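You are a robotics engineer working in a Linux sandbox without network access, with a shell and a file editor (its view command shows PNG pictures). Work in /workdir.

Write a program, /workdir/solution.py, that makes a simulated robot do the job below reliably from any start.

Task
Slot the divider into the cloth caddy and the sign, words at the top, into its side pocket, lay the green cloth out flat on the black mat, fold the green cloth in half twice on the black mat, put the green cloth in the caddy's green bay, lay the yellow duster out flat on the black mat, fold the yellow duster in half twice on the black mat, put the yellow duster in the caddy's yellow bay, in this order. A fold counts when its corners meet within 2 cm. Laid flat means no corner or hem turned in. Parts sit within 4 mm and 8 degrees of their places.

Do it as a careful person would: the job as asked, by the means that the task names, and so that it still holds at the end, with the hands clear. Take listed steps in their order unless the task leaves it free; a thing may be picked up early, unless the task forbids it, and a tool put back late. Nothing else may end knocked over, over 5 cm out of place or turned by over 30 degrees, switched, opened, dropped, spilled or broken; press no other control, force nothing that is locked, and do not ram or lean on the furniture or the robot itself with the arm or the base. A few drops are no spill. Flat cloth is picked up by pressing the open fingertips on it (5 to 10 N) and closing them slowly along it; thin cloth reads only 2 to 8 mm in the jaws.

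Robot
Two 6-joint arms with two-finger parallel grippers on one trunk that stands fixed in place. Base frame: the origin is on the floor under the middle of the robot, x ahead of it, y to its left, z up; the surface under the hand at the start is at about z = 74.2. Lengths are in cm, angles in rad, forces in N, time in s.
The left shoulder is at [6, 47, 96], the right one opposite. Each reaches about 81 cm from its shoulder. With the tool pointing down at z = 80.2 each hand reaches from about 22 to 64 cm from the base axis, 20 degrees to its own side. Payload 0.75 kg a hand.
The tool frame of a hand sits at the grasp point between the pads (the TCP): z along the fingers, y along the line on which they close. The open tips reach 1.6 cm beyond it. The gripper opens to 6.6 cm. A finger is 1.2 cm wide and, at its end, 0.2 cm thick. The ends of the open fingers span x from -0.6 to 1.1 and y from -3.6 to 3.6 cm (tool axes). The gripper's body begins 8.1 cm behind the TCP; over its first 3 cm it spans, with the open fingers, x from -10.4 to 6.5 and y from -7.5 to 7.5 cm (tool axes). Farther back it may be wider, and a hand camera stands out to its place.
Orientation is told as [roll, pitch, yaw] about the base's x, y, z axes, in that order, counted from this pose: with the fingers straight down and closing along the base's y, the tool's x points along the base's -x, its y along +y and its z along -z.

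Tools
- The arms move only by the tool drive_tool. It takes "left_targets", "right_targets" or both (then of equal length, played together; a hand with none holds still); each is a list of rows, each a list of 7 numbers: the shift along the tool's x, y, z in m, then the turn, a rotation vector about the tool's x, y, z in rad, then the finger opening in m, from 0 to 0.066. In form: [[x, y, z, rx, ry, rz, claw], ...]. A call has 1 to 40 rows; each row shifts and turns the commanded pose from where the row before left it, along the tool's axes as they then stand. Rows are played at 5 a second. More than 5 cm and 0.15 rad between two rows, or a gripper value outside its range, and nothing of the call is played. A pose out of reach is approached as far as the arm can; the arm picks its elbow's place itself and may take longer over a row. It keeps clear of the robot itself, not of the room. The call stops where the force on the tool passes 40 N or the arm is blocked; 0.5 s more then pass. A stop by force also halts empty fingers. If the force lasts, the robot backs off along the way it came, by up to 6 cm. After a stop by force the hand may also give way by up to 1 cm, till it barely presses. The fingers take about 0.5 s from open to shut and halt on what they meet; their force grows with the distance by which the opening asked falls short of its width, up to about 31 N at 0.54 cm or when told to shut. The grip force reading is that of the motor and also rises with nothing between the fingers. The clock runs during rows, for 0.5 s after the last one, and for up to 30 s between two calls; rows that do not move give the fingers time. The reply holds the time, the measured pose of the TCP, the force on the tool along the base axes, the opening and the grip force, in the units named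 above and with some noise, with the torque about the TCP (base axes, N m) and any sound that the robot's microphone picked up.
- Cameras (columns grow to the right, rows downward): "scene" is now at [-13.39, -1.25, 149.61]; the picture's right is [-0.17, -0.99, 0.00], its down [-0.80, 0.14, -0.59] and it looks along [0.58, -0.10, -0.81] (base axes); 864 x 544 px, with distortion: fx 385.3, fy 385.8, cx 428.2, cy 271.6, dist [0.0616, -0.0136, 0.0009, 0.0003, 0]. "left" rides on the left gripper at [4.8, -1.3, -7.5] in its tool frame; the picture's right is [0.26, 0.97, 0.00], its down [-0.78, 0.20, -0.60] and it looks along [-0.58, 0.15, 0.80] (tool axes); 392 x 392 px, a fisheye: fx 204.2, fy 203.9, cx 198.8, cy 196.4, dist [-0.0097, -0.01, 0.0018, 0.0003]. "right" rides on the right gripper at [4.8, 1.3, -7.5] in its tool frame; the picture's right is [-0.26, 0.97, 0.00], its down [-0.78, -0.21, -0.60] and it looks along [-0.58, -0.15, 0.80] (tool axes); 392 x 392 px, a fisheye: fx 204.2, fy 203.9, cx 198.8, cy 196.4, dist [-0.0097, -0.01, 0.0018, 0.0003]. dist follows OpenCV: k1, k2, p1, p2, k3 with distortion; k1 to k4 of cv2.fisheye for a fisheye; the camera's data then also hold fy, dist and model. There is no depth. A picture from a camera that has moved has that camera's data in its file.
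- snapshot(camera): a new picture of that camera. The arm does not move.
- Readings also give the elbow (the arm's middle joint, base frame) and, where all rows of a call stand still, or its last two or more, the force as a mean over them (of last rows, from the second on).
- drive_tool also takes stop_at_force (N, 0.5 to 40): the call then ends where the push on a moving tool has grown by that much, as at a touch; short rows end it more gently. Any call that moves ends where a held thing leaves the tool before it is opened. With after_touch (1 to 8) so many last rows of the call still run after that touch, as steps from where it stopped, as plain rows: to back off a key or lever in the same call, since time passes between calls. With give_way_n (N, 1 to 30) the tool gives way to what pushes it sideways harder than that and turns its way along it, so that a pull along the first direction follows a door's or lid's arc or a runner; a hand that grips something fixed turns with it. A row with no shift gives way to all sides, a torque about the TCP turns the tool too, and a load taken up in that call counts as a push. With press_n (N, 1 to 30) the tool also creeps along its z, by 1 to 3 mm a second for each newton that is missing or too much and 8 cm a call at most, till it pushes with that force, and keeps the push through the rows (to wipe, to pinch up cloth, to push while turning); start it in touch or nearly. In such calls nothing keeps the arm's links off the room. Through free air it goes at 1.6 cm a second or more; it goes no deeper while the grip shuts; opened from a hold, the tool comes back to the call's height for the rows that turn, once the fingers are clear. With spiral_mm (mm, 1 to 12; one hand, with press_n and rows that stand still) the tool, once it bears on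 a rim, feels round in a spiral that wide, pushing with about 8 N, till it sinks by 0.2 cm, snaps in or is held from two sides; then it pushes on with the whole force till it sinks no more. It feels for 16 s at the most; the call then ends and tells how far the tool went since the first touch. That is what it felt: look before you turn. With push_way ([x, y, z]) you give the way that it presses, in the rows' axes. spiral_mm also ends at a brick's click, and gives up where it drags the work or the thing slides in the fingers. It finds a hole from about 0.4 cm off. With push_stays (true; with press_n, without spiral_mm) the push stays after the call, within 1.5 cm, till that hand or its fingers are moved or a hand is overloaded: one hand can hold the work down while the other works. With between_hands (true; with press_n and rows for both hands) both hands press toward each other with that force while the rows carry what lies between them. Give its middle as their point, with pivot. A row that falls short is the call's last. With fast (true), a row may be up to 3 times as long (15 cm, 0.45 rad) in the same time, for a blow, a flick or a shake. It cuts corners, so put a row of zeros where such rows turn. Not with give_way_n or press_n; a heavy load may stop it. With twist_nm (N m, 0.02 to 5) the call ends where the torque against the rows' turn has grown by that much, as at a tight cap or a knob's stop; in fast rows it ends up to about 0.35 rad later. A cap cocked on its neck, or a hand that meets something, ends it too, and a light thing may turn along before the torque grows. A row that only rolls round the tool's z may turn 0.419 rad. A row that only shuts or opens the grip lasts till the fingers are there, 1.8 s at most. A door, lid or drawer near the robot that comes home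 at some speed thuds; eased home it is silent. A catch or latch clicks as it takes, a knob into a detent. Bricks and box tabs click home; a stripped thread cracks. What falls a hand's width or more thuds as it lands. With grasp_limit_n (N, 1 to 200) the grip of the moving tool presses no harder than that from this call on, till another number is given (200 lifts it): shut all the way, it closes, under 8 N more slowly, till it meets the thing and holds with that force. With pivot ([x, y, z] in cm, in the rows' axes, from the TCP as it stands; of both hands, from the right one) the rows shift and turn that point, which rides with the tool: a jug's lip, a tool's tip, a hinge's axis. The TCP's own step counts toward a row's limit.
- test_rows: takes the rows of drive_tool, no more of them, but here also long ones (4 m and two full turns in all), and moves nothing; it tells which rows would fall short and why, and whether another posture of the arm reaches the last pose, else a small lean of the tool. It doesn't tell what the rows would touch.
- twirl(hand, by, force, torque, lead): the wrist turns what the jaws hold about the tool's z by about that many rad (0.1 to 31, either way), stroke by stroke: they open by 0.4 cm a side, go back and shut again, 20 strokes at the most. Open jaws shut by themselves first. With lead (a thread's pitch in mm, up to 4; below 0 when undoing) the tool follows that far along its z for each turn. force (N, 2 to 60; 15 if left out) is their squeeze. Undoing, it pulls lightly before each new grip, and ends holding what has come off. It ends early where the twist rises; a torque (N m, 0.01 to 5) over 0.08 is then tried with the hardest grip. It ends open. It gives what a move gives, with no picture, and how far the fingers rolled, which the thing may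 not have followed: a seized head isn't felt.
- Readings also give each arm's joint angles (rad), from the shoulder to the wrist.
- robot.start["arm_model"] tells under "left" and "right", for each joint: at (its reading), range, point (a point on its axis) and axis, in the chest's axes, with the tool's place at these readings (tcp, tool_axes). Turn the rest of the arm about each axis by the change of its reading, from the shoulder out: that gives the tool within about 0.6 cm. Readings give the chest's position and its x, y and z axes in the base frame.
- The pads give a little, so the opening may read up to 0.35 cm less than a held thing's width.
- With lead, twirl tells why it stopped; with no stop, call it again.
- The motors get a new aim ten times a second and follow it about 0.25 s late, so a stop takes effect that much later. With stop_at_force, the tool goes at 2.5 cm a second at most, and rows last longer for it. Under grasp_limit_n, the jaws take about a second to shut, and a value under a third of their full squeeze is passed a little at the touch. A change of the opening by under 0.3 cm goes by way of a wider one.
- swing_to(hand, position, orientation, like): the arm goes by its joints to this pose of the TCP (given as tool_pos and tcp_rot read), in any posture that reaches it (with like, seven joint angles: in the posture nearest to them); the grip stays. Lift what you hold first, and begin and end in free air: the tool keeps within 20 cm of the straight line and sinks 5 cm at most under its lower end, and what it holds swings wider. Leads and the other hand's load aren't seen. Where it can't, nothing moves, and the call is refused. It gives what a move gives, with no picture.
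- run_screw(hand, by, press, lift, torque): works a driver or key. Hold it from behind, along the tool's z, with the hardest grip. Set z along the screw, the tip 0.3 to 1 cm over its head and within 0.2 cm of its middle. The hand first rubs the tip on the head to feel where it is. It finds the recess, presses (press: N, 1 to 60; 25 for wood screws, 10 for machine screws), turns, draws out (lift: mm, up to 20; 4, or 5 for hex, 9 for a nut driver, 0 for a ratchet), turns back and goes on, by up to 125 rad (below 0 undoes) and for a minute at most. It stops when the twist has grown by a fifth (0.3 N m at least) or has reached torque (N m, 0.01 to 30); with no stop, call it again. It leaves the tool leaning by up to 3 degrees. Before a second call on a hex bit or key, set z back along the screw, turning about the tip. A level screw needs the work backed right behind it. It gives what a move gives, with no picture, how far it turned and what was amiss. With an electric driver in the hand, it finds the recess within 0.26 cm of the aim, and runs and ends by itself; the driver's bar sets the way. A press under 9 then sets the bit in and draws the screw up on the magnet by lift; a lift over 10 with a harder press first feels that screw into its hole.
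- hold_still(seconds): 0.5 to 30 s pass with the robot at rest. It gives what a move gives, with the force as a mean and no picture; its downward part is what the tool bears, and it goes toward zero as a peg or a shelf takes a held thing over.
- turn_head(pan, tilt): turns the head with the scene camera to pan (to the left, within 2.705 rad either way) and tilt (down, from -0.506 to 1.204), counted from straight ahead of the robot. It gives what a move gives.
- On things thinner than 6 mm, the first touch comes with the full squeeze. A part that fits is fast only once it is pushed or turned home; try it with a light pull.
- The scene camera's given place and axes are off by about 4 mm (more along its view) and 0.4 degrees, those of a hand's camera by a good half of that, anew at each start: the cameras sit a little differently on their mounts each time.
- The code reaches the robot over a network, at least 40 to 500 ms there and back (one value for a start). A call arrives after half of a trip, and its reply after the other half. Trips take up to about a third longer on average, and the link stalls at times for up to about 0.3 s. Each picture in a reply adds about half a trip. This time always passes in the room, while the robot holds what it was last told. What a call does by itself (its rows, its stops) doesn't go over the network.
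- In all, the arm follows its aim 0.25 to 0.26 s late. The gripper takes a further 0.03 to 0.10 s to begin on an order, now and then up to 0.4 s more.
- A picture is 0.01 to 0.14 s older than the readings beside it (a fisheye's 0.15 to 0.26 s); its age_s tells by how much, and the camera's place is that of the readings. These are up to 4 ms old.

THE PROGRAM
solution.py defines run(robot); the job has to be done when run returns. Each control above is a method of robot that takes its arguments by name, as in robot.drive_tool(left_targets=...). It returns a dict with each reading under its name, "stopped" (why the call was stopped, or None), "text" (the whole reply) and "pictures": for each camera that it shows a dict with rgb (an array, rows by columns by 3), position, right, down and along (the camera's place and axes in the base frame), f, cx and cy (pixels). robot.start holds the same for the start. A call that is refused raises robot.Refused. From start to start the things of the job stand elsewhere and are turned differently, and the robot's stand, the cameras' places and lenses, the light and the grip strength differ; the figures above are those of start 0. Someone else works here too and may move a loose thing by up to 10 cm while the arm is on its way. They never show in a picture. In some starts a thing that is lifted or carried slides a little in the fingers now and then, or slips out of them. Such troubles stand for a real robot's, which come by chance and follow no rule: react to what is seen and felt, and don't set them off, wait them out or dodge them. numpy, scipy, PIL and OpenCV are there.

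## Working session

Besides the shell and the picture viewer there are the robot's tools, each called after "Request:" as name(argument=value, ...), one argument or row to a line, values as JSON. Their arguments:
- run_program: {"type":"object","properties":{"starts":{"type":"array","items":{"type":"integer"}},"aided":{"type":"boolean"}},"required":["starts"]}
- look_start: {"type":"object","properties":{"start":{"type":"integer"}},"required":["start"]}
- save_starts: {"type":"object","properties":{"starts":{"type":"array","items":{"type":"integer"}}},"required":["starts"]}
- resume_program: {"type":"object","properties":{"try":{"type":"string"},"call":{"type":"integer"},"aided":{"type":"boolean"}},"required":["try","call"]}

Start 0 reads:
time: 0.0
left_tool_pos: [32.2, 14.59, 99.82]
left_tcp_rot: [0.017, 0.014, -0.002]
left_force: [-1.3, -0.4, -0.2]
left_ft_torque: [0.0, -0.03, 0.02]
left_grip_width: 6.61
left_finger_force: 0.1
left_joint angles: [0.89, 0.222, 0.0, 1.489, 0.0, 1.454, 0.887]
left_elbow: [13.81, 37.4, 124.0]
right_tool_pos: [37.84, -17.53, 97.95]
right_tcp_rot: [-0.014, 0.016, 0.003]
right_force: [0.6, -0.2, 1.1]
right_ft_torque: [-0.01, -0.05, 0.03]
right_grip_width: 6.61
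right_finger_force: 0.1
right_joint angles: [0.747, 0.29, 0.0, 1.456, 0.0, 1.419, 0.742]
right_elbow: [16.5, -37.28, 123.09]
chest position: [-0.01, 0.0, 96.01]
chest axes: [[1.0, 0.0, 0.0], [0.0, 1.0, 0.0], [0.0, 0.0, 1.0]]
head pan, tilt: [-0.169, 0.939]
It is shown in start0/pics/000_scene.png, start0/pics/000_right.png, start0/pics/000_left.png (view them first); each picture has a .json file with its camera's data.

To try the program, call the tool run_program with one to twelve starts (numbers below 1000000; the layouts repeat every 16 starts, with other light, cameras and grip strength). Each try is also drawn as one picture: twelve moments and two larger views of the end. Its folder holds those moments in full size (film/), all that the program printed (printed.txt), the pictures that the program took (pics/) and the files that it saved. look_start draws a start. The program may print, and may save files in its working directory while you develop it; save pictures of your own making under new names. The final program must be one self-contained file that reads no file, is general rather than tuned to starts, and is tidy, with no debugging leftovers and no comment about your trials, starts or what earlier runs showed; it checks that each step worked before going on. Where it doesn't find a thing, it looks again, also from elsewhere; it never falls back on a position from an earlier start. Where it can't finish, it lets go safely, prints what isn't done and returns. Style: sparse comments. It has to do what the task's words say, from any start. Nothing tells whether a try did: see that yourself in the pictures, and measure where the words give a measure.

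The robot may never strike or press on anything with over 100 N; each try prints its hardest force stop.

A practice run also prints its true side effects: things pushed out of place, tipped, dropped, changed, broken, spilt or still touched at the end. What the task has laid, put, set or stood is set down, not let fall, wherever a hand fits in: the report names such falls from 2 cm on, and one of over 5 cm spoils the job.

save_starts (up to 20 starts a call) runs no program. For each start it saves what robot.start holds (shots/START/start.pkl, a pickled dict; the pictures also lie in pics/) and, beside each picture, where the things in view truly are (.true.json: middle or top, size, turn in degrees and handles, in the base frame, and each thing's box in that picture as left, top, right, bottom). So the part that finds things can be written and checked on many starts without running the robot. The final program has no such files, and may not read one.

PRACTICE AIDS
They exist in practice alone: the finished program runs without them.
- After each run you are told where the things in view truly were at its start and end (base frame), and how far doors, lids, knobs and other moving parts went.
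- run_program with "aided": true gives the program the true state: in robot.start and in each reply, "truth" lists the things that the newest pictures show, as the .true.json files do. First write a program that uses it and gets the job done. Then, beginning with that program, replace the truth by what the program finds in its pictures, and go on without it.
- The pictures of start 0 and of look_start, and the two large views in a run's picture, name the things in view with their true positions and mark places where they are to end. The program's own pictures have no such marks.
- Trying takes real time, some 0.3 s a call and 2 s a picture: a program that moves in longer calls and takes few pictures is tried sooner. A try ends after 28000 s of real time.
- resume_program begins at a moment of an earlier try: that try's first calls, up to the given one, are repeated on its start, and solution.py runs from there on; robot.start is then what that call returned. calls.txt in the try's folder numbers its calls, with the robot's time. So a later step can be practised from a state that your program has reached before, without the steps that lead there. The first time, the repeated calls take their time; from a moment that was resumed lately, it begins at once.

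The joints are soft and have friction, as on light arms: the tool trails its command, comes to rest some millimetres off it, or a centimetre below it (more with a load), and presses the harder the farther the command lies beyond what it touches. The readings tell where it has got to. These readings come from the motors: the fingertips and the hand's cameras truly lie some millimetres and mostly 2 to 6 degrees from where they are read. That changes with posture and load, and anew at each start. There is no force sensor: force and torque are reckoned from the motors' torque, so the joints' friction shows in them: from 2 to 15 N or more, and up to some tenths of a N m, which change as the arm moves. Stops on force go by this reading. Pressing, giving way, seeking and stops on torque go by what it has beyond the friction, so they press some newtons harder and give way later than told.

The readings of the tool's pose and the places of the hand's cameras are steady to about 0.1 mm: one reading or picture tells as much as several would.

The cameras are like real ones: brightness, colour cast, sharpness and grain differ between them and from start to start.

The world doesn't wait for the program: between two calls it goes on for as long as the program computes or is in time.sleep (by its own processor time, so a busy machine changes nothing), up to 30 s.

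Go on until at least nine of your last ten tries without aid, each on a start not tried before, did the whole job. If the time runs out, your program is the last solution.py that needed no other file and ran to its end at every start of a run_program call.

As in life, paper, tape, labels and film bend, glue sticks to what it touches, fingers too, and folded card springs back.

```bash
cd /workdir; ls -laR . | head -50; cat start0/pics/*.json; nproc; free -g; python3 -c "import cv2, scipy, numpy, sys; print(cv2.__version__, scipy.__version__, numpy.__version__, sys.version)"
```

```text
.:
total 16
drwxr-xr-x  4 agent agent 4096 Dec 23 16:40 .
drwxr-xr-x 22 root  root  4096 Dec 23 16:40 ..
drwxr-xr-x  2 agent agent 4096 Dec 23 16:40 pics
drwxr-xr-x  3 agent agent 4096 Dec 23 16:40 start0

./pics:
total 8
drwxr-xr-x 2 agent agent 4096 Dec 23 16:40 .
drwxr-xr-x 4 agent agent 4096 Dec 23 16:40 ..

./start0:
total 12
drwxr-xr-x 3 agent agent 4096 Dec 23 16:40 .
drwxr-xr-x 4 agent agent 4096 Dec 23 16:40 ..
drwxr-xr-x 2 agent agent 4096 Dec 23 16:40 pics

./start0/pics:
total 972
drwxr-xr-x 2 agent agent   4096 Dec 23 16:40 .
drwxr-xr-x 3 agent agent   4096 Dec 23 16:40 ..
-rw-r--r-- 1 agent agent    270 Jan  1  1970 000_left.json
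-rw-r--r-- 1 agent agent 237929 Jan  1  1970 000_left.png
-rw-r--r-- 1 agent agent    272 Jan  1  1970 000_right.json
-rw-r--r-- 1 agent agent 231767 Jan  1  1970 000_right.png
-rw-r--r-- 1 agent agent    276 Jan  1  1970 000_scene.json
-rw-r--r-- 1 agent agent 497531 Jan  1  1970 000_scene.png
{"position": [27.58, 13.32, 107.39], "right": [-0.2539, 0.967, 0.0225], "down": [0.7838, 0.1921, 0.5905], "along": [0.5667, 0.1675, -0.8067], "f": 204.2, "cx": 198.8, "cy": 196.4, "fy": 203.9, "dist": [-0.0097, -0.01, 0.0018, 0.0003], "model": "fisheye", "age_s": 0.179}{"position": [33.17, -16.14, 105.49], "right": [0.2523, 0.9675, -0.0153], "down": [0.7856, -0.1955, 0.587], "along": [0.5649, -0.1602, -0.8095], "f": 204.2, "cx": 198.8, "cy": 196.4, "fy": 203.9, "dist": [-0.0097, -0.01, 0.0018, 0.0003], "model": "fisheye", "age_s": 0.25}{"position": [-13.39, -1.25, 149.61], "right": [-0.1687, -0.9857, 0.0], "down": [-0.7951, 0.1361, -0.5911], "along": [0.5826, -0.0997, -0.8066], "f": 385.3, "cx": 428.2, "cy": 271.6, "fy": 385.8, "dist": [0.0616, -0.0136, 0.0009, 0.0003, 0], "model": "radial", "age_s": 0.027}2
               total        used        free      shared  buff/cache   available
Mem:               3           0           3           0           0           3
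Swap:              0           0           0
4.12.0 1.16.1 2.3.5 3.13.15 (main, Aug  5 2026, 12:25:43) [GCC 15.3.0]
```

View /workdir/start0/pics/000_scene.png

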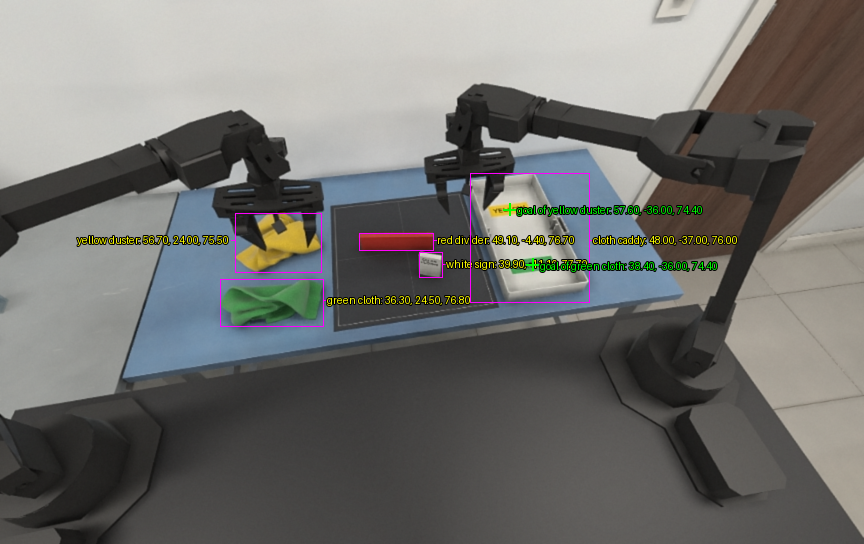

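View /workdir/start0/pics/000_left.png

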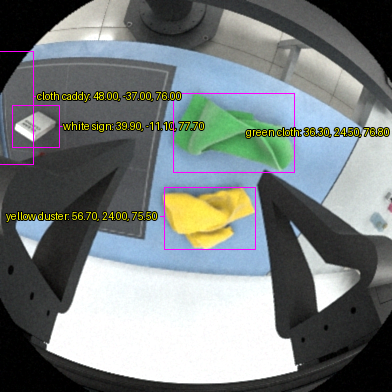

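View /workdir/start0/pics/000_right.png

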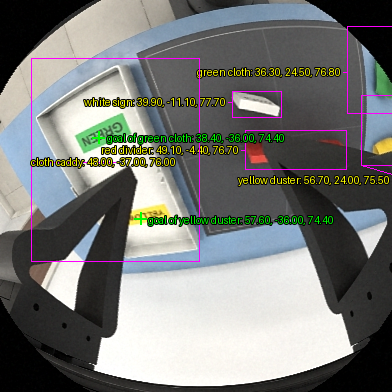

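Request:
save_starts(
  starts=[0,1,2,3,4,5,6,7,8,9,10,11,12,13,14,15],
)

```text
shots/0: start.pkl, pics/000_scene.true.json, pics/000_right.true.json, pics/000_left.true.json
shots/1: start.pkl, pics/000_scene.true.json, pics/000_right.true.json, pics/000_left.true.json
shots/2: start.pkl, pics/000_scene.true.json, pics/000_right.true.json, pics/000_left.true.json
shots/3: start.pkl, pics/000_scene.true.json, pics/000_right.true.json, pics/000_left.true.json
shots/4: start.pkl, pics/000_scene.true.json, pics/000_right.true.json, pics/000_left.true.json
shots/5: start.pkl, pics/000_scene.true.json, pics/000_right.true.json, pics/000_left.true.json
shots/6: start.pkl, pics/000_scene.true.json, pics/000_right.true.json, pics/000_left.true.json
shots/7: start.pkl, pics/000_scene.true.json, pics/000_right.true.json, pics/000_left.true.json
shots/8: start.pkl, pics/000_scene.true.json, pics/000_right.true.json, pics/000_left.true.json
shots/9: start.pkl, pics/000_scene.true.json, pics/000_right.true.json, pics/000_left.true.json
shots/10: start.pkl, pics/000_scene.true.json, pics/000_right.true.json, pics/000_left.true.json
shots/11: start.pkl, pics/000_scene.true.json, pics/000_right.true.json, pics/000_left.true.json
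shots/12: start.pkl, pics/000_scene.true.json, pics/000_right.true.json, pics/000_left.true.json
shots/13: start.pkl, pics/000_scene.true.json, pics/000_right.true.json, pics/000_left.true.json
shots/14: start.pkl, pics/000_scene.true.json, pics/000_right.true.json, pics/000_left.true.json
shots/15: start.pkl, pics/000_scene.true.json, pics/000_right.true.json, pics/000_left.true.json
```

```bash
cd /workdir; ls -R shots | head -30
```

```text
shots:
0
1
10
11
12
13
14
15
2
3
4
5
6
7
8
9

shots/0:
pics
start.pkl

shots/0/pics:
000_left.json
000_left.png
000_left.true.json
000_right.json
000_right.png
000_right.true.json
000_scene.json
```

```bash
cd /workdir; cat shots/0/pics/000_scene.true.json; echo; python3 -c "
import pickle, json
s=pickle.load(open('shots/0/start.pkl','rb'))
for k,v in s.items():
    if k=='pictures':
        for c,p in v.items(): print(c,{a:(b if a!='rgb' else b.shape) for a,b in p.items()})
    else: print(k,repr(v))
for i in range(16):
    t=json.load(open(f'shots/{i}/pics/000_scene.true.json'))
    print(i)
    for o in (t if isinstance(t,list) else t.get('things',t)): print('   ',o)
"
```

```text
{"time_s": 0.0, "things": [{"name": "red divider", "centre": [49.1, -4.4, 76.7], "size": [17.8, 1.2, 5.0], "yaw": -99.0, "tilt": 0, "foot_top_z": [74.2, 79.2], "box": [359, 233, 433, 250]}, {"name": "white sign", "centre": [39.9, -11.1, 77.7], "size": [5.0, 1.2, 7.0], "yaw": -113.0, "tilt": 0, "foot_top_z": [74.2, 81.2], "box": [419, 252, 442, 277]}, {"name": "green cloth", "centre": [36.3, 24.5, 76.8], "corners": [[31.8, 15.7, 74.4], [40.7, 14.4, 74.3], [39.5, 33.0, 74.5], [33.6, 32.9, 74.7]], "top_z": 82.6, "own_corners": [[39.5, 33.0, 74.5], [32.6, 26.1, 74.3], [31.8, 15.7, 74.4], [36.8, 34.6, 78.0]], "lies_open": 0.19, "box": [220, 279, 323, 326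]}, {"name": "black mat", "top": [47.7, -6.5, 74.2], "size": [37.0, 39.0], "yaw": -90.0}, {"name": "caddy's green bay", "top": [38.4, -36.0, 74.4], "size": [17.4, 17.4], "yaw": -90.0}, {"name": "yellow duster", "centre": [56.7, 24.0, 75.5], "corners": [[46.9, 28.6, 75.7], [52.0, 14.5, 74.8], [65.5, 27.3, 74.3], [52.8, 35.1, 74.2]], "top_z": 78.7, "own_corners": [[58.2, 31.0, 74.1], [60.7, 19.9, 74.1], [59.5, 19.0, 77.2], [52.8, 35.1, 74.2]], "lies_open": 0.31, "box": [235, 213, 321, 272]}, {"name": "caddy's yellow bay", "top": [57.6, -36.0, 74.4], "size": [17.4, 17.4], "yaw": -90.0}, {"name": "cloth caddy", "centre": [48.0, -37.0, 76.0], "size": [20.6, 37.6, 4.0], "yaw": -90.0, "tilt": 0, "foot_top_z": [74.0, 78.0], "box": [470, 173, 589, 302]}]}
stopped None
text 'time: 0.0\nleft_tool_pos: [32.2, 14.59, 99.82]\nleft_tcp_rot: [0.017, 0.014, -0.002]\nleft_force: [-1.3, -0.4, -0.2]\nleft_ft_torque: [0.0, -0.03, 0.02]\nleft_grip_width: 6.61\nleft_finger_force: 0.1\nleft_joint angles: [0.89, 0.222, 0.0, 1.489, 0.0, 1.454, 0.887]\nleft_elbow: [13.81, 37.4, 124.0]\nright_tool_pos: [37.84, -17.53, 97.95]\nright_tcp_rot: [-0.014, 0.016, 0.003]\nright_force: [0.6, -0.2, 1.1]\nright_ft_torque: [-0.01, -0.05, 0.03]\nright_grip_width: 6.61\nright_finger_force: 0.1\nright_joint angles: [0.747, 0.29, 0.0, 1.456, 0.0, 1.419, 0.742]\nright_elbow: [16.5, -37.28, 123.09]\nchest position: [-0.01, 0.0, 96.01]\nchest axes: [[1.0, 0.0, 0.0], [0.0, 1.0, 0.0], [0.0, 0.0, 1.0]]\nhead pan, tilt: [-0.169, 0.939]'
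time 0.0
left_tool_pos [32.2, 14.59, 99.82]
left_tcp_rot [0.017, 0.014, -0.002]
left_force [-1.3, -0.4, -0.2]
left_ft_torque [0.0, -0.03, 0.02]
left_grip_width 6.61
left_finger_force 0.1
left_joint angles [0.89, 0.222, 0.0, 1.489, 0.0, 1.454, 0.887]
left_elbow [13.81, 37.4, 124.0]
right_tool_pos [37.84, -17.53, 97.95]
right_tcp_rot [-0.014, 0.016, 0.003]
right_force [0.6, -0.2, 1.1]
right_ft_torque [-0.01, -0.05, 0.03]
right_grip_width 6.61
right_finger_force 0.1
right_joint angles [0.747, 0.29, 0.0, 1.456, 0.0, 1.419, 0.742]
right_elbow [16.5, -37.28, 123.09]
chest position [-0.01, 0.0, 96.01]
chest axes [[1.0, 0.0, 0.0], [0.0, 1.0, 0.0], [0.0, 0.0, 1.0]]
head pan, tilt [-0.169, 0.939]
scene {'position': array([-13.39,  -1.25, 149.61]), 'right': array([-0.1687, -0.9857,  0.    ]), 'down': array([-0.7951,  0.1361, -0.5911]), 'along': array([ 0.5826, -0.0997, -0.8066]), 'f': 385.3, 'cx': 428.2, 'cy': 271.6, 'fy': 385.8, 'dist': array([ 0.0616, -0.0136,  0.0009,  0.0003,  0.    ]), 'model': 'radial', 'age_s': 0.027, 'rgb': (544, 864, 3)}
right {'position': array([ 33.17, -16.14, 105.49]), 'right': array([ 0.2523,  0.9675, -0.0153]), 'down': array([ 0.7856, -0.1955,  0.587 ]), 'along': array([ 0.5649, -0.1602, -0.8095]), 'f': 204.2, 'cx': 198.8, 'cy': 196.4, 'fy': 203.9, 'dist': array([-0.0097, -0.01  ,  0.0018,  0.0003]), 'model': 'fisheye', 'age_s': 0.25, 'rgb': (392, 392, 3)}
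left {'position': array([ 27.58,  13.32, 107.39]), 'right': array([-0.2539,  0.967 ,  0.0225]), 'down': array([0.7838, 0.1921, 0.5905]), 'along': array([ 0.5667,  0.1675, -0.8067]), 'f': 204.2, 'cx': 198.8, 'cy': 196.4, 'fy': 203.9, 'dist': array([-0.0097, -0.01  ,  0.0018,  0.0003]), 'model': 'fisheye', 'age_s': 0.179, 'rgb': (392, 392, 3)}
arm_model {'left': {'at': [0.89047, 0.22166, 0.0, 1.48842, -0.00017, 1.45386, 0.88715], 'range': [[-3.05433, 3.05433], [-1.81514, 1.22173], [0.0, 0.0], [0.03491, 3.10669], [-3.05433, 3.05433], [-1.8326, 2.19911], [-3.05433, 3.05433]], 'point': [[6.0, 47.0, -4.8], [6.0, 47.0, 0.0], [6.0, 47.0, 0.0], [13.8, 37.36, 27.96], [26.26, 21.96, 25.18], [32.49, 14.26, 23.79], [32.35, 14.44, 13.32]], 'axis': [[0.0, 0.0, -1.0], [0.7774, 0.6291, 0.0], [0.0, 0.0, 0.0], [0.7774, 0.6291, 0.0], [-0.623, 0.7698, 0.1388], [0.7774, 0.629, 0.0001], [0.0139, -0.0174, 0.9998]], 'slides': [False, False, False, False, False, False, False], 'tcp': [32.22, 14.61, 3.82], 'tool_axes': [[-0.9999, 0.0025, 0.0131], [0.0027, 0.9998, 0.0173], [-0.0131, 0.0174, -0.9998]]}, 'right': {'at': [0.74648, 0.28903, 0.0, 1.45473, 0.0007, 1.4193, 0.74264], 'range': [[-3.05433, 3.05433], [-1.81514, 1.22173], [0.0, 0.0], [0.03491, 3.10669], [-3.05433, 3.05433], [-1.8326, 2.19911], [-3.05433, 3.05433]], 'point': [[6.0, -47.0, -4.81], [6.0, -47.0, 0.0], [6.0, -47.0, 0.0], [16.47, -37.32, 27.06], [30.93, -23.94, 23.62], [38.16, -17.25, 21.9], [37.99, -17.4, 11.42]], 'axis': [[0.0, 0.0, 1.0], [-0.679, 0.7341, 0.0], [0.0, 0.0, 0.0], [-0.679, 0.7341, 0.0], [0.7232, 0.6689, -0.1721], [-0.6789, 0.7342, 0.0007], [-0.0163, -0.0141, -0.9998]], 'slides': [False, False, False, False, False, False, False], 'tcp': [37.84, -17.54, 1.93], 'tool_axes': [[-0.9999, -0.0028, 0.0155], [-0.003, 0.9999,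 -0.0141], [-0.0155, -0.0141, -0.9998]]}}
0
    {'name': 'red divider', 'centre': [49.1, -4.4, 76.7], 'size': [17.8, 1.2, 5.0], 'yaw': -99.0, 'tilt': 0, 'foot_top_z': [74.2, 79.2], 'box': [359, 233, 433, 250]}
    {'name': 'white sign', 'centre': [39.9, -11.1, 77.7], 'size': [5.0, 1.2, 7.0], 'yaw': -113.0, 'tilt': 0, 'foot_top_z': [74.2, 81.2], 'box': [419, 252, 442, 277]}
    {'name': 'green cloth', 'centre': [36.3, 24.5, 76.8], 'corners': [[31.8, 15.7, 74.4], [40.7, 14.4, 74.3], [39.5, 33.0, 74.5], [33.6, 32.9, 74.7]], 'top_z': 82.6, 'own_corners': [[39.5, 33.0, 74.5], [32.6, 26.1, 74.3], [31.8, 15.7, 74.4], [36.8, 34.6, 78.0]], 'lies_open': 0.19, 'box': [220, 279, 323, 326]}
    {'name': 'black mat', 'top': [47.7, -6.5, 74.2], 'size': [37.0, 39.0], 'yaw': -90.0}
    {'name': "caddy's green bay", 'top': [38.4, -36.0, 74.4], 'size': [17.4, 17.4], 'yaw': -90.0}
    {'name': 'yellow duster', 'centre': [56.7, 24.0, 75.5], 'corners': [[46.9, 28.6, 75.7], [52.0, 14.5, 74.8], [65.5, 27.3, 74.3], [52.8, 35.1, 74.2]], 'top_z': 78.7, 'own_corners': [[58.2, 31.0, 74.1], [60.7, 19.9, 74.1], [59.5, 19.0, 77.2], [52.8, 35.1, 74.2]], 'lies_open': 0.31, 'box': [235, 213, 321, 272]}
    {'name': "caddy's yellow bay", 'top': [57.6, -36.0, 74.4], 'size': [17.4, 17.4], 'yaw': -90.0}
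    {'name': 'cloth caddy', 'centre': [48.0, -37.0, 76.0], 'size': [20.6, 37.6, 4.0], 'yaw': -90.0, 'tilt': 0, 'foot_top_z': [74.0, 78.0], 'box': [470, 173, 589, 302]}
1
    {'name': 'red divider', 'centre': [52.1, -8.3, 76.7], 'size': [17.8, 1.2, 5.0], 'yaw': -116.0, 'tilt': 0, 'foot_top_z': [74.2, 79.2], 'box': [418, 197, 496, 240]}
    {'name': 'white sign', 'centre': [42.7, -10.6, 77.7], 'size': [5.0, 1.2, 7.0], 'yaw': -76.0, 'tilt': 0, 'foot_top_z': [74.2, 81.2], 'box': [456, 234, 484, 264]}
    {'name': 'green cloth', 'centre': [37.0, 18.4, 77.0], 'corners': [[29.9, 11.3, 74.8], [38.0, 7.1, 74.7], [42.8, 25.4, 74.6], [40.1, 28.1, 79.7]], 'top_z': 83.1, 'own_corners': [[42.8, 25.4, 74.6], [33.9, 20.5, 74.3], [29.9, 11.3, 74.8], [40.1, 28.1, 79.7]], 'lies_open': 0.2, 'box': [276, 247, 386, 314]}
    {'name': 'black mat', 'top': [47.7, -6.5, 74.2], 'size': [37.0, 39.0], 'yaw': -90.0}
    {'name': "caddy's green bay", 'top': [38.4, -36.0, 74.4], 'size': [17.4, 17.4], 'yaw': -90.0}
    {'name': 'yellow duster', 'centre': [56.7, 24.0, 75.5], 'corners': [[46.8, 28.6, 75.7], [52.0, 14.5, 74.8], [65.5, 27.3, 74.3], [52.7, 35.1, 74.2]], 'top_z': 78.7, 'own_corners': [[58.2, 31.0, 74.1], [60.7, 20.0, 74.1], [59.5, 19.0, 77.2], [52.7, 35.1, 74.2]], 'lies_open': 0.31, 'box': [261, 184, 353, 247]}
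    {'name': "caddy's yellow bay", 'top': [57.6, -36.0, 74.4], 'size': [17.4, 17.4], 'yaw': -90.0}
    {'name': 'cloth caddy', 'centre': [48.0, -37.0, 76.0], 'size': [20.6, 37.6, 4.0], 'yaw': -90.0, 'tilt': 0, 'foot_top_z': [74.0, 78.0], 'box': [525, 164, 659, 312]}
2
    {'name': 'red divider', 'centre': [54.6, -0.7, 76.7], 'size': [17.8, 1.2, 5.0], 'yaw': -90.0, 'tilt': 0, 'foot_top_z': [74.2, 79.2], 'box': [387, 215, 453, 232]}
    {'name': 'white sign', 'centre': [50.0, 8.1, 77.7], 'size': [5.0, 1.2, 7.0], 'yaw': -125.0, 'tilt': 0, 'foot_top_z': [74.2, 81.2], 'box': [377, 220, 397, 247]}
    {'name': 'green cloth', 'centre': [38.3, 35.3, 77.0], 'corners': [[31.3, 28.3, 74.3], [39.6, 24.7, 74.3], [44.4, 42.5, 74.8], [39.1, 44.1, 74.8]], 'top_z': 83.0, 'own_corners': [[44.4, 42.5, 74.8], [35.5, 38.1, 74.3], [31.3, 28.3, 74.3], [43.6, 43.6, 78.7]], 'lies_open': 0.19, 'box': [239, 246, 322, 304]}
    {'name': 'black mat', 'top': [47.7, 3.5, 74.2], 'size': [37.0, 39.0], 'yaw': -90.0}
    {'name': "caddy's green bay", 'top': [38.4, -26.0, 74.4], 'size': [17.4, 17.4], 'yaw': -90.0}
    {'name': 'yellow duster', 'centre': [56.7, 34.0, 75.5], 'corners': [[46.9, 38.6, 75.7], [52.0, 24.5, 74.8], [65.5, 37.3, 74.3], [52.8, 45.1, 74.2]], 'top_z': 78.7, 'own_corners': [[58.2, 41.0, 74.1], [60.7, 29.9, 74.1], [59.5, 29.0, 77.2], [52.8, 45.1, 74.2]], 'lies_open': 0.31, 'box': [251, 199, 328, 252]}
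    {'name': "caddy's yellow bay", 'top': [57.6, -26.0, 74.4], 'size': [17.4, 17.4], 'yaw': -90.0}
    {'name': 'light switch', 'centre': [78.7, -65.0, 115.0], 'handles': [[78.5, -65.0, 116.5]], 'moves': 'turns', 'axis': [0.0, 1.0, 0.0], 'pivot': [78.9, -65.0, 115.0], 'now': 9.0, 'shut_open': [-9.0, 9.0], 'box': [696, 4, 722, 29]}
3
    {'name': 'red divider', 'centre': [53.5, 7.5, 76.7], 'size': [17.8, 1.2, 5.0], 'yaw': -82.0, 'tilt': 0, 'foot_top_z': [74.2, 79.2], 'box': [422, 278, 502, 301]}
    {'name': 'white sign', 'centre': [49.8, -9.1, 77.7], 'size': [5.0, 1.2, 7.0], 'yaw': -130.0, 'tilt': 0, 'foot_top_z': [74.2, 81.2], 'box': [523, 295, 550, 329]}
    {'name': 'green cloth', 'centre': [37.9, 29.4, 76.9], 'corners': [[30.5, 24.0, 74.4], [36.3, 19.1, 74.5], [44.0, 36.7, 76.0], [38.2, 38.0, 74.7]], 'top_z': 83.2, 'own_corners': [[43.7, 36.2, 74.7], [35.7, 32.0, 74.3], [30.5, 24.0, 74.4], [44.0, 36.7, 76.0]], 'lies_open': 0.19, 'box': [309, 297, 394, 370]}
    {'name': 'black mat', 'top': [47.7, 3.5, 74.2], 'size': [37.0, 39.0], 'yaw': -90.0}
    {'name': "caddy's green bay", 'top': [38.4, -26.0, 74.4], 'size': [17.4, 17.4], 'yaw': -90.0}
    {'name': 'yellow duster', 'centre': [56.7, 34.0, 75.5], 'corners': [[46.9, 38.6, 75.7], [52.0, 24.5, 74.8], [65.5, 37.3, 74.3], [52.8, 45.1, 74.2]], 'top_z': 78.7, 'own_corners': [[58.2, 41.0, 74.1], [60.7, 29.9, 74.1], [59.5, 29.0, 77.2], [52.8, 45.1, 74.2]], 'lies_open': 0.31, 'box': [306, 241, 389, 295]}
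    {'name': "caddy's yellow bay", 'top': [57.6, -26.0, 74.4], 'size': [17.4, 17.4], 'yaw': -90.0}
    {'name': 'cloth caddy', 'centre': [48.0, -27.0, 76.0], 'size': [20.6, 37.6, 4.0], 'yaw': -90.0, 'tilt': 0, 'foot_top_z': [74.0, 78.0], 'box': [567, 263, 691, 436]}
4
    {'name': 'red divider', 'centre': [50.3, -5.5, 76.7], 'size': [17.8, 1.2, 5.0], 'yaw': -102.0, 'tilt': 0, 'foot_top_z': [74.2, 79.2], 'box': [430, 164, 504, 196]}
    {'name': 'white sign', 'centre': [47.7, -19.6, 77.7], 'size': [5.0, 1.2, 7.0], 'yaw': -121.0, 'tilt': 0, 'foot_top_z': [74.2, 81.2], 'box': [513, 170, 542, 203]}
    {'name': 'green cloth', 'centre': [38.2, 26.6, 76.8], 'corners': [[30.8, 21.4, 74.3], [37.4, 15.7, 74.3], [45.0, 33.8, 75.9], [39.0, 35.6, 75.4]], 'top_z': 83.2, 'own_corners': [[44.0, 34.7, 75.1], [35.5, 30.0, 74.3], [30.8, 21.4, 74.3], [45.0, 33.8, 75.9]], 'lies_open': 0.2, 'box': [287, 187, 375, 251]}
    {'name': 'black mat', 'top': [47.7, -6.5, 74.2], 'size': [37.0, 39.0], 'yaw': -90.0}
    {'name': "caddy's green bay", 'top': [38.4, -36.0, 74.4], 'size': [17.4, 17.4], 'yaw': -90.0}
    {'name': 'yellow duster', 'centre': [56.7, 24.0, 75.5], 'corners': [[46.9, 28.6, 75.7], [52.0, 14.5, 74.8], [65.5, 27.3, 74.3], [52.8, 35.1, 74.2]], 'top_z': 78.7, 'own_corners': [[58.2, 31.0, 74.1], [60.7, 19.9, 74.1], [59.5, 19.0, 77.2], [52.8, 35.1, 74.2]], 'lies_open': 0.31, 'box': [303, 134, 385, 192]}
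    {'name': "caddy's yellow bay", 'top': [57.6, -36.0, 74.4], 'size': [17.4, 17.4], 'yaw': -90.0}
    {'name': 'cloth caddy', 'centre': [48.0, -37.0, 76.0], 'size': [20.6, 37.6, 4.0], 'yaw': -90.0, 'tilt': 0, 'foot_top_z': [74.0, 78.0], 'box': [545, 127, 661, 267]}
5
    {'name': 'red divider', 'centre': [43.9, -0.2, 76.7], 'size': [17.8, 1.2, 5.0], 'yaw': -58.0, 'tilt': 0, 'foot_top_z': [74.2, 79.2], 'box': [382, 289, 444, 335]}
    {'name': 'white sign', 'centre': [56.0, -16.7, 77.7], 'size': [5.0, 1.2, 7.0], 'yaw': -87.0, 'tilt': 0, 'foot_top_z': [74.2, 81.2], 'box': [462, 261, 483, 283]}
    {'name': 'green cloth', 'centre': [33.7, 26.4, 76.7], 'corners': [[26.1, 21.7, 74.3], [32.7, 15.2, 74.3], [40.2, 34.3, 76.1], [34.7, 35.0, 75.0]], 'top_z': 82.8, 'own_corners': [[39.6, 34.0, 74.8], [31.0, 29.6, 74.3], [26.1, 21.7, 74.3], [40.2, 34.3, 76.1]], 'lies_open': 0.2, 'box': [264, 323, 352, 387]}
    {'name': 'black mat', 'top': [47.7, -6.5, 74.2], 'size': [37.0, 39.0], 'yaw': -90.0}
    {'name': "caddy's green bay", 'top': [38.4, -36.0, 74.4], 'size': [17.4, 17.4], 'yaw': -90.0}
    {'name': 'yellow duster', 'centre': [59.9, 22.6, 75.5], 'corners': [[49.7, 24.7, 74.7], [59.9, 13.5, 75.8], [67.7, 27.2, 74.1], [54.4, 32.9, 74.2]], 'top_z': 78.2, 'own_corners': [[60.9, 30.7, 74.1], [64.0, 18.7, 74.1], [60.6, 22.3, 78.0], [54.4, 32.9, 74.2]], 'lies_open': 0.29, 'box': [295, 253, 366, 303]}
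    {'name': "caddy's yellow bay", 'top': [57.6, -36.0, 74.4], 'size': [17.4, 17.4], 'yaw': -90.0}
    {'name': 'cloth caddy', 'centre': [48.0, -37.0, 76.0], 'size': [20.6, 37.6, 4.0], 'yaw': -90.0, 'tilt': 0, 'foot_top_z': [74.0, 78.0], 'box': [499, 242, 613, 364]}
6
    {'name': 'red divider', 'centre': [54.7, -0.6, 76.7], 'size': [17.8, 1.2, 5.0], 'yaw': -116.0, 'tilt': 0, 'foot_top_z': [74.2, 79.2], 'box': [448, 217, 506, 259]}
    {'name': 'white sign', 'centre': [42.1, -18.2, 77.7], 'size': [5.0, 1.2, 7.0], 'yaw': -108.0, 'tilt': 0, 'foot_top_z': [74.2, 81.2], 'box': [529, 268, 558, 294]}
    {'name': 'green cloth', 'centre': [37.4, 25.9, 76.9], 'corners': [[30.1, 21.3, 74.7], [36.1, 14.0, 74.3], [43.6, 32.6, 74.4], [38.0, 34.4, 74.8]], 'top_z': 82.6, 'own_corners': [[43.6, 32.6, 74.4], [35.0, 28.3, 74.3], [30.1, 21.3, 74.7], [41.3, 35.4, 78.7]], 'lies_open': 0.2, 'box': [333, 245, 411, 305]}
    {'name': 'black mat', 'top': [47.7, -6.5, 74.2], 'size': [37.0, 39.0], 'yaw': -90.0}
    {'name': "caddy's green bay", 'top': [38.4, -36.0, 74.4], 'size': [17.4, 17.4], 'yaw': -90.0}
    {'name': 'yellow duster', 'centre': [56.7, 24.0, 75.5], 'corners': [[46.9, 28.6, 75.7], [52.0, 14.5, 74.8], [65.5, 27.3, 74.3], [52.8, 35.1, 74.2]], 'top_z': 78.7, 'own_corners': [[58.2, 31.0, 74.1], [60.7, 19.9, 74.1], [59.5, 19.0, 77.2], [52.8, 35.1, 74.2]], 'lies_open': 0.31, 'box': [351, 202, 420, 249]}
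    {'name': "caddy's yellow bay", 'top': [57.6, -36.0, 74.4], 'size': [17.4, 17.4], 'yaw': -90.0}
    {'name': 'cloth caddy', 'centre': [48.0, -37.0, 76.0], 'size': [20.6, 37.6, 4.0], 'yaw': -90.0, 'tilt': 0, 'foot_top_z': [74.0, 78.0], 'box': [567, 220, 675, 354]}
7
    {'name': 'red divider', 'centre': [51.0, -12.0, 76.7], 'size': [17.8, 1.2, 5.0], 'yaw': -112.0, 'tilt': 0, 'foot_top_z': [74.2, 79.2], 'box': [435, 208, 498, 239]}
    {'name': 'white sign', 'centre': [42.6, -7.8, 77.7], 'size': [5.0, 1.2, 7.0], 'yaw': -126.0, 'tilt': 0, 'foot_top_z': [74.2, 81.2], 'box': [443, 230, 462, 258]}
    {'name': 'green cloth', 'centre': [38.3, 17.8, 77.0], 'corners': [[31.2, 13.0, 74.5], [37.4, 5.8, 74.5], [44.5, 24.8, 74.5], [38.8, 26.3, 74.7]], 'top_z': 83.0, 'own_corners': [[44.5, 24.8, 74.5], [35.6, 20.0, 74.3], [31.2, 13.0, 74.5], [42.3, 27.3, 79.6]], 'lies_open': 0.2, 'box': [317, 236, 402, 289]}
    {'name': 'black mat', 'top': [47.7, -6.5, 74.2], 'size': [37.0, 39.0], 'yaw': -90.0}
    {'name': "caddy's green bay", 'top': [38.4, -36.0, 74.4], 'size': [17.4, 17.4], 'yaw': -90.0}
    {'name': 'yellow duster', 'centre': [56.7, 24.0, 75.5], 'corners': [[46.8, 28.6, 75.7], [52.0, 14.5, 74.8], [65.5, 27.3, 74.3], [52.7, 35.1, 74.2]], 'top_z': 78.7, 'own_corners': [[58.2, 31.0, 74.1], [60.7, 20.0, 74.1], [59.5, 19.0, 77.2], [52.7, 35.1, 74.2]], 'lies_open': 0.31, 'box': [301, 191, 373, 240]}
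    {'name': "caddy's yellow bay", 'top': [57.6, -36.0, 74.4], 'size': [17.4, 17.4], 'yaw': -90.0}
    {'name': 'cloth caddy', 'centre': [48.0, -37.0, 76.0], 'size': [20.6, 37.6, 4.0], 'yaw': -90.0, 'tilt': 0, 'foot_top_z': [74.0, 78.0], 'box': [508, 179, 611, 294]}
8
    {'name': 'red divider', 'centre': [52.8, -5.1, 76.7], 'size': [17.8, 1.2, 5.0], 'yaw': -94.0, 'tilt': 0, 'foot_top_z': [74.2, 79.2], 'box': [398, 197, 472, 215]}
    {'name': 'white sign', 'centre': [48.5, 0.2, 77.7], 'size': [5.0, 1.2, 7.0], 'yaw': -69.0, 'tilt': 0, 'foot_top_z': [74.2, 81.2], 'box': [403, 202, 424, 231]}
    {'name': 'green cloth', 'centre': [34.3, 30.0, 76.9], 'corners': [[26.2, 25.2, 74.9], [32.7, 18.3, 74.5], [40.6, 36.7, 74.5], [34.9, 38.6, 74.9]], 'top_z': 81.6, 'own_corners': [[40.6, 36.7, 74.5], [31.8, 32.2, 74.3], [26.2, 25.2, 74.9], [38.2, 39.3, 77.9]], 'lies_open': 0.2, 'box': [236, 246, 335, 310]}
    {'name': 'black mat', 'top': [47.7, -1.5, 74.2], 'size': [37.0, 39.0], 'yaw': -90.0}
    {'name': "caddy's green bay", 'top': [38.4, -31.0, 74.4], 'size': [17.4, 17.4], 'yaw': -90.0}
    {'name': 'yellow duster', 'centre': [63.1, 30.5, 75.7], 'corners': [[52.6, 31.6, 74.8], [61.0, 22.4, 75.3], [71.8, 33.2, 74.1], [60.3, 42.1, 74.3]], 'top_z': 79.3, 'own_corners': [[66.1, 37.8, 74.1], [66.4, 25.7, 74.1], [62.4, 30.7, 77.0], [60.3, 42.1, 74.3]], 'lies_open': 0.31, 'box': [250, 157, 328, 217]}
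    {'name': "caddy's yellow bay", 'top': [57.6, -31.0, 74.4], 'size': [17.4, 17.4], 'yaw': -90.0}
    {'name': 'cloth caddy', 'centre': [48.0, -32.0, 76.0], 'size': [20.6, 37.6, 4.0], 'yaw': -90.0, 'tilt': 0, 'foot_top_z': [74.0, 78.0], 'box': [493, 158, 606, 291]}
9
    {'name': 'red divider', 'centre': [57.9, -12.5, 76.7], 'size': [17.8, 1.2, 5.0], 'yaw': -65.0, 'tilt': 0, 'foot_top_z': [74.2, 79.2], 'box': [497, 202, 561, 226]}
    {'name': 'white sign', 'centre': [49.6, -6.8, 77.7], 'size': [5.0, 1.2, 7.0], 'yaw': -86.0, 'tilt': 0, 'foot_top_z': [74.2, 81.2], 'box': [495, 219, 519, 241]}
    {'name': 'green cloth', 'centre': [34.9, 25.7, 76.9], 'corners': [[29.7, 17.9, 74.3], [38.7, 15.0, 74.3], [38.7, 34.0, 74.7], [32.8, 34.2, 74.9]], 'top_z': 82.8, 'own_corners': [[38.7, 34.0, 74.7], [31.5, 27.7, 74.3], [29.7, 17.9, 74.3], [35.9, 35.7, 77.7]], 'lies_open': 0.19, 'box': [344, 230, 421, 280]}
    {'name': 'black mat', 'top': [47.7, -6.5, 74.2], 'size': [37.0, 39.0], 'yaw': -90.0}
    {'name': "caddy's green bay", 'top': [38.4, -36.0, 74.4], 'size': [17.4, 17.4], 'yaw': -90.0}
    {'name': 'yellow duster', 'centre': [56.7, 24.0, 75.5], 'corners': [[46.9, 28.6, 75.7], [52.0, 14.5, 74.8], [65.5, 27.3, 74.3], [52.8, 35.1, 74.2]], 'top_z': 78.7, 'own_corners': [[58.2, 31.0, 74.1], [60.7, 19.9, 74.1], [59.5, 19.0, 77.2], [52.8, 35.1, 74.2]], 'lies_open': 0.31, 'box': [368, 178, 434, 223]}
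    {'name': "caddy's yellow bay", 'top': [57.6, -36.0, 74.4], 'size': [17.4, 17.4], 'yaw': -90.0}
10
    {'name': 'red divider', 'centre': [53.1, -14.4, 76.7], 'size': [17.8, 1.2, 5.0], 'yaw': -117.0, 'tilt': 0, 'foot_top_z': [74.2, 79.2], 'box': [401, 243, 460, 268]}
    {'name': 'white sign', 'centre': [37.4, -13.2, 77.7], 'size': [5.0, 1.2, 7.0], 'yaw': -107.0, 'tilt': 0, 'foot_top_z': [74.2, 81.2], 'box': [427, 286, 446, 306]}
    {'name': 'green cloth', 'centre': [35.9, 27.9, 77.1], 'corners': [[29.6, 21.7, 74.5], [36.2, 17.3, 74.3], [40.9, 36.5, 77.8], [34.8, 36.4, 74.7]], 'top_z': 83.9, 'own_corners': [[40.4, 35.6, 74.7], [33.0, 29.7, 74.3], [29.6, 21.7, 74.5], [40.9, 36.5, 77.8]], 'lies_open': 0.19, 'box': [236, 303, 323, 351]}
    {'name': 'black mat', 'top': [47.7, -6.5, 74.2], 'size': [37.0, 39.0], 'yaw': -90.0}
    {'name': "caddy's green bay", 'top': [38.4, -36.0, 74.4], 'size': [17.4, 17.4], 'yaw': -90.0}
    {'name': 'yellow duster', 'centre': [56.7, 24.0, 75.5], 'corners': [[46.9, 28.6, 75.7], [52.0, 14.5, 74.8], [65.5, 27.3, 74.3], [52.8, 35.1, 74.2]], 'top_z': 78.7, 'own_corners': [[58.2, 31.0, 74.1], [60.7, 19.9, 74.1], [59.5, 19.0, 77.2], [52.8, 35.1, 74.2]], 'lies_open': 0.31, 'box': [259, 246, 334, 298]}
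    {'name': "caddy's yellow bay", 'top': [57.6, -36.0, 74.4], 'size': [17.4, 17.4], 'yaw': -90.0}
11
    {'name': 'red divider', 'centre': [44.3, -0.7, 76.7], 'size': [17.8, 1.2, 5.0], 'yaw': -91.0, 'tilt': 0, 'foot_top_z': [74.2, 79.2], 'box': [432, 293, 495, 315]}
    {'name': 'white sign', 'centre': [54.5, -16.9, 77.7], 'size': [5.0, 1.2, 7.0], 'yaw': -75.0, 'tilt': 0, 'foot_top_z': [74.2, 81.2], 'box': [508, 272, 529, 291]}
    {'name': 'green cloth', 'centre': [37.9, 28.5, 77.0], 'corners': [[31.6, 21.8, 74.3], [39.4, 17.6, 74.3], [41.9, 37.0, 75.2], [36.6, 37.1, 74.7]], 'top_z': 82.8, 'own_corners': [[42.5, 36.0, 74.4], [34.8, 30.4, 74.3], [31.6, 21.8, 74.3], [40.4, 38.1, 77.6]], 'lies_open': 0.18, 'box': [329, 287, 399, 337]}
    {'name': 'black mat', 'top': [47.7, -6.5, 74.2], 'size': [37.0, 39.0], 'yaw': -90.0}
    {'name': "caddy's green bay", 'top': [38.4, -36.0, 74.4], 'size': [17.4, 17.4], 'yaw': -90.0}
    {'name': 'yellow duster', 'centre': [56.7, 24.0, 75.5], 'corners': [[46.9, 28.6, 75.7], [52.0, 14.5, 74.8], [65.5, 27.3, 74.3], [52.8, 35.1, 74.2]], 'top_z': 78.7, 'own_corners': [[58.2, 31.0, 74.1], [60.7, 19.9, 74.1], [59.5, 19.0, 77.2], [52.8, 35.1, 74.2]], 'lies_open': 0.31, 'box': [355, 248, 417, 290]}
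    {'name': "caddy's yellow bay", 'top': [57.6, -36.0, 74.4], 'size': [17.4, 17.4], 'yaw': -90.0}
    {'name': 'cloth caddy', 'centre': [48.0, -37.0, 76.0], 'size': [20.6, 37.6, 4.0], 'yaw': -90.0, 'tilt': 0, 'foot_top_z': [74.0, 78.0], 'box': [547, 258, 647, 380]}
12
    {'name': 'red divider', 'centre': [54.9, -1.1, 76.7], 'size': [17.8, 1.2, 5.0], 'yaw': -95.0, 'tilt': 0, 'foot_top_z': [74.2, 79.2], 'box': [360, 246, 425, 263]}
    {'name': 'white sign', 'centre': [53.3, -18.8, 77.7], 'size': [5.0, 1.2, 7.0], 'yaw': -119.0, 'tilt': 0, 'foot_top_z': [74.2, 81.2], 'box': [447, 238, 466, 262]}
    {'name': 'green cloth', 'centre': [38.3, 17.8, 76.9], 'corners': [[30.8, 12.3, 74.5], [38.0, 6.6, 74.5], [44.4, 26.4, 77.9], [39.2, 26.0, 74.6]], 'top_z': 82.9, 'own_corners': [[44.6, 23.9, 74.6], [36.1, 20.5, 74.3], [30.8, 12.3, 74.5], [44.4, 26.4, 77.9]], 'lies_open': 0.19, 'box': [286, 285, 369, 341]}
    {'name': 'black mat', 'top': [47.7, -6.5, 74.2], 'size': [37.0, 39.0], 'yaw': -90.0}
    {'name': "caddy's green bay", 'top': [38.4, -36.0, 74.4], 'size': [17.4, 17.4], 'yaw': -90.0}
    {'name': 'yellow duster', 'centre': [56.7, 24.0, 75.5], 'corners': [[46.9, 28.6, 75.7], [52.0, 14.5, 74.8], [65.5, 27.3, 74.3], [52.8, 35.1, 74.2]], 'top_z': 78.7, 'own_corners': [[58.2, 31.0, 74.1], [60.7, 19.9, 74.1], [59.5, 19.0, 77.2], [52.8, 35.1, 74.2]], 'lies_open': 0.31, 'box': [261, 239, 338, 294]}
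    {'name': "caddy's yellow bay", 'top': [57.6, -36.0, 74.4], 'size': [17.4, 17.4], 'yaw': -90.0}
    {'name': 'cloth caddy', 'centre': [48.0, -37.0, 76.0], 'size': [20.6, 37.6, 4.0], 'yaw': -90.0, 'tilt': 0, 'foot_top_z': [74.0, 78.0], 'box': [473, 210, 582, 328]}
13
    {'name': 'red divider', 'centre': [47.3, 8.9, 76.7], 'size': [17.8, 1.2, 5.0], 'yaw': -74.0, 'tilt': 0, 'foot_top_z': [74.2, 79.2], 'box': [408, 219, 470, 237]}
    {'name': 'white sign', 'centre': [39.6, -7.8, 77.7], 'size': [5.0, 1.2, 7.0], 'yaw': -89.0, 'tilt': 0, 'foot_top_z': [74.2, 81.2], 'box': [483, 244, 505, 265]}
    {'name': 'green cloth', 'centre': [35.8, 35.8, 76.9], 'corners': [[30.4, 28.5, 74.3], [39.3, 25.1, 74.3], [39.2, 44.3, 74.5], [33.4, 44.1, 74.9]], 'top_z': 82.8, 'own_corners': [[39.2, 44.3, 74.5], [32.0, 37.4, 74.3], [30.4, 28.5, 74.3], [37.3, 45.7, 78.0]], 'lies_open': 0.19, 'box': [304, 223, 379, 269]}
    {'name': 'black mat', 'top': [47.7, 3.5, 74.2], 'size': [37.0, 39.0], 'yaw': -90.0}
    {'name': "caddy's green bay", 'top': [38.4, -26.0, 74.4], 'size': [17.4, 17.4], 'yaw': -90.0}
    {'name': 'yellow duster', 'centre': [62.2, 33.0, 75.6], 'corners': [[51.7, 32.6, 74.2], [63.1, 24.0, 75.0], [70.9, 36.6, 74.1], [58.2, 44.5, 74.1]], 'top_z': 78.7, 'own_corners': [[64.2, 41.1, 74.1], [66.0, 28.5, 74.1], [61.8, 31.9, 77.7], [58.2, 44.5, 74.1]], 'lies_open': 0.33, 'box': [336, 165, 401, 212]}
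    {'name': "caddy's yellow bay", 'top': [57.6, -26.0, 74.4], 'size': [17.4, 17.4], 'yaw': -90.0}
    {'name': 'cloth caddy', 'centre': [48.0, -27.0, 76.0], 'size': [20.6, 37.6, 4.0], 'yaw': -90.0, 'tilt': 0, 'foot_top_z': [74.0, 78.0], 'box': [523, 189, 604, 311]}
14
    {'name': 'red divider', 'centre': [54.3, -2.1, 76.7], 'size': [17.8, 1.2, 5.0], 'yaw': -76.0, 'tilt': 0, 'foot_top_z': [74.2, 79.2], 'box': [462, 216, 526, 231]}
    {'name': 'white sign', 'centre': [47.5, -6.7, 77.7], 'size': [5.0, 1.2, 7.0], 'yaw': -92.0, 'tilt': 0, 'foot_top_z': [74.2, 81.2], 'box': [496, 230, 520, 253]}
    {'name': 'green cloth', 'centre': [37.2, 26.5, 76.9], 'corners': [[31.5, 18.8, 74.3], [39.7, 15.8, 74.3], [41.3, 34.3, 74.6], [35.5, 34.9, 74.6]], 'top_z': 82.9, 'own_corners': [[41.3, 34.3, 74.6], [34.1, 28.4, 74.3], [31.5, 18.8, 74.3], [39.6, 36.3, 78.5]], 'lies_open': 0.18, 'box': [351, 226, 424, 278]}
    {'name': 'black mat', 'top': [47.7, -6.5, 74.2], 'size': [37.0, 39.0], 'yaw': -90.0}
    {'name': "caddy's green bay", 'top': [38.4, -36.0, 74.4], 'size': [17.4, 17.4], 'yaw': -90.0}
    {'name': 'yellow duster', 'centre': [56.7, 24.0, 75.5], 'corners': [[46.8, 28.6, 75.7], [52.0, 14.5, 74.8], [65.5, 27.3, 74.3], [52.7, 35.1, 74.2]], 'top_z': 78.7, 'own_corners': [[58.2, 31.0, 74.1], [60.7, 20.0, 74.1], [59.5, 19.0, 77.2], [52.7, 35.1, 74.2]], 'lies_open': 0.31, 'box': [373, 185, 437, 228]}
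    {'name': "caddy's yellow bay", 'top': [57.6, -36.0, 74.4], 'size': [17.4, 17.4], 'yaw': -90.0}
15
    {'name': 'red divider', 'centre': [48.2, 9.0, 76.7], 'size': [17.8, 1.2, 5.0], 'yaw': -80.0, 'tilt': 0, 'foot_top_z': [74.2, 79.2], 'box': [349, 274, 432, 303]}
    {'name': 'white sign', 'centre': [39.5, -6.8, 77.7], 'size': [5.0, 1.2, 7.0], 'yaw': -110.0, 'tilt': 0, 'foot_top_z': [74.2, 81.2], 'box': [453, 303, 480, 335]}
    {'name': 'green cloth', 'centre': [35.2, 38.9, 77.0], 'corners': [[28.6, 33.0, 74.3], [36.0, 28.0, 74.3], [40.4, 46.8, 75.2], [35.2, 47.7, 74.8]], 'top_z': 83.5, 'own_corners': [[40.9, 45.8, 74.4], [32.3, 41.6, 74.3], [28.6, 33.0, 74.3], [39.4, 47.8, 77.1]], 'lies_open': 0.18, 'box': [191, 306, 296, 377]}
    {'name': 'black mat', 'top': [47.7, 3.5, 74.2], 'size': [37.0, 39.0], 'yaw': -90.0}
    {'name': "caddy's green bay", 'top': [38.4, -26.0, 74.4], 'size': [17.4, 17.4], 'yaw': -90.0}
    {'name': 'yellow duster', 'centre': [61.2, 33.9, 75.7], 'corners': [[50.2, 36.4, 74.6], [60.7, 24.8, 75.6], [70.0, 34.8, 74.1], [55.6, 44.5, 74.1]], 'top_z': 78.9, 'own_corners': [[62.8, 41.0, 74.1], [65.8, 29.6, 74.1], [62.3, 34.1, 78.4], [55.6, 44.5, 74.1]], 'lies_open': 0.29, 'box': [242, 222, 329, 288]}
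    {'name': "caddy's yellow bay", 'top': [57.6, -26.0, 74.4], 'size': [17.4, 17.4], 'yaw': -90.0}
    {'name': 'cloth caddy', 'centre': [48.0, -27.0, 76.0], 'size': [20.6, 37.6, 4.0], 'yaw': -90.0, 'tilt': 0, 'foot_top_z': [74.0, 78.0], 'box': [500, 228, 624, 376]}
```

```bash
cd /workdir; mkdir -p v; python3 -c "
import pickle, cv2, numpy as np
for g in range(2):
    ims=[]
    for i in range(g*8,g*8+8):
        s=pickle.load(open(f'shots/{i}/start.pkl','rb'))
        im=s['pictures']['scene']['rgb'][100:400,130:730,::-1].copy()
        im=cv2.resize(im,None,fx=1.4,fy=1.4,interpolation=cv2.INTER_CUBIC)
        cv2.putText(im,str(i),(5,25),0,1,(0,0,255),2)
        ims.append(im)
    cv2.imwrite(f'v/m{g}.png',np.vstack([np.hstack(ims[k:k+2]) for k in range(0,8,2)]))
"
```

```text
(no output)
```

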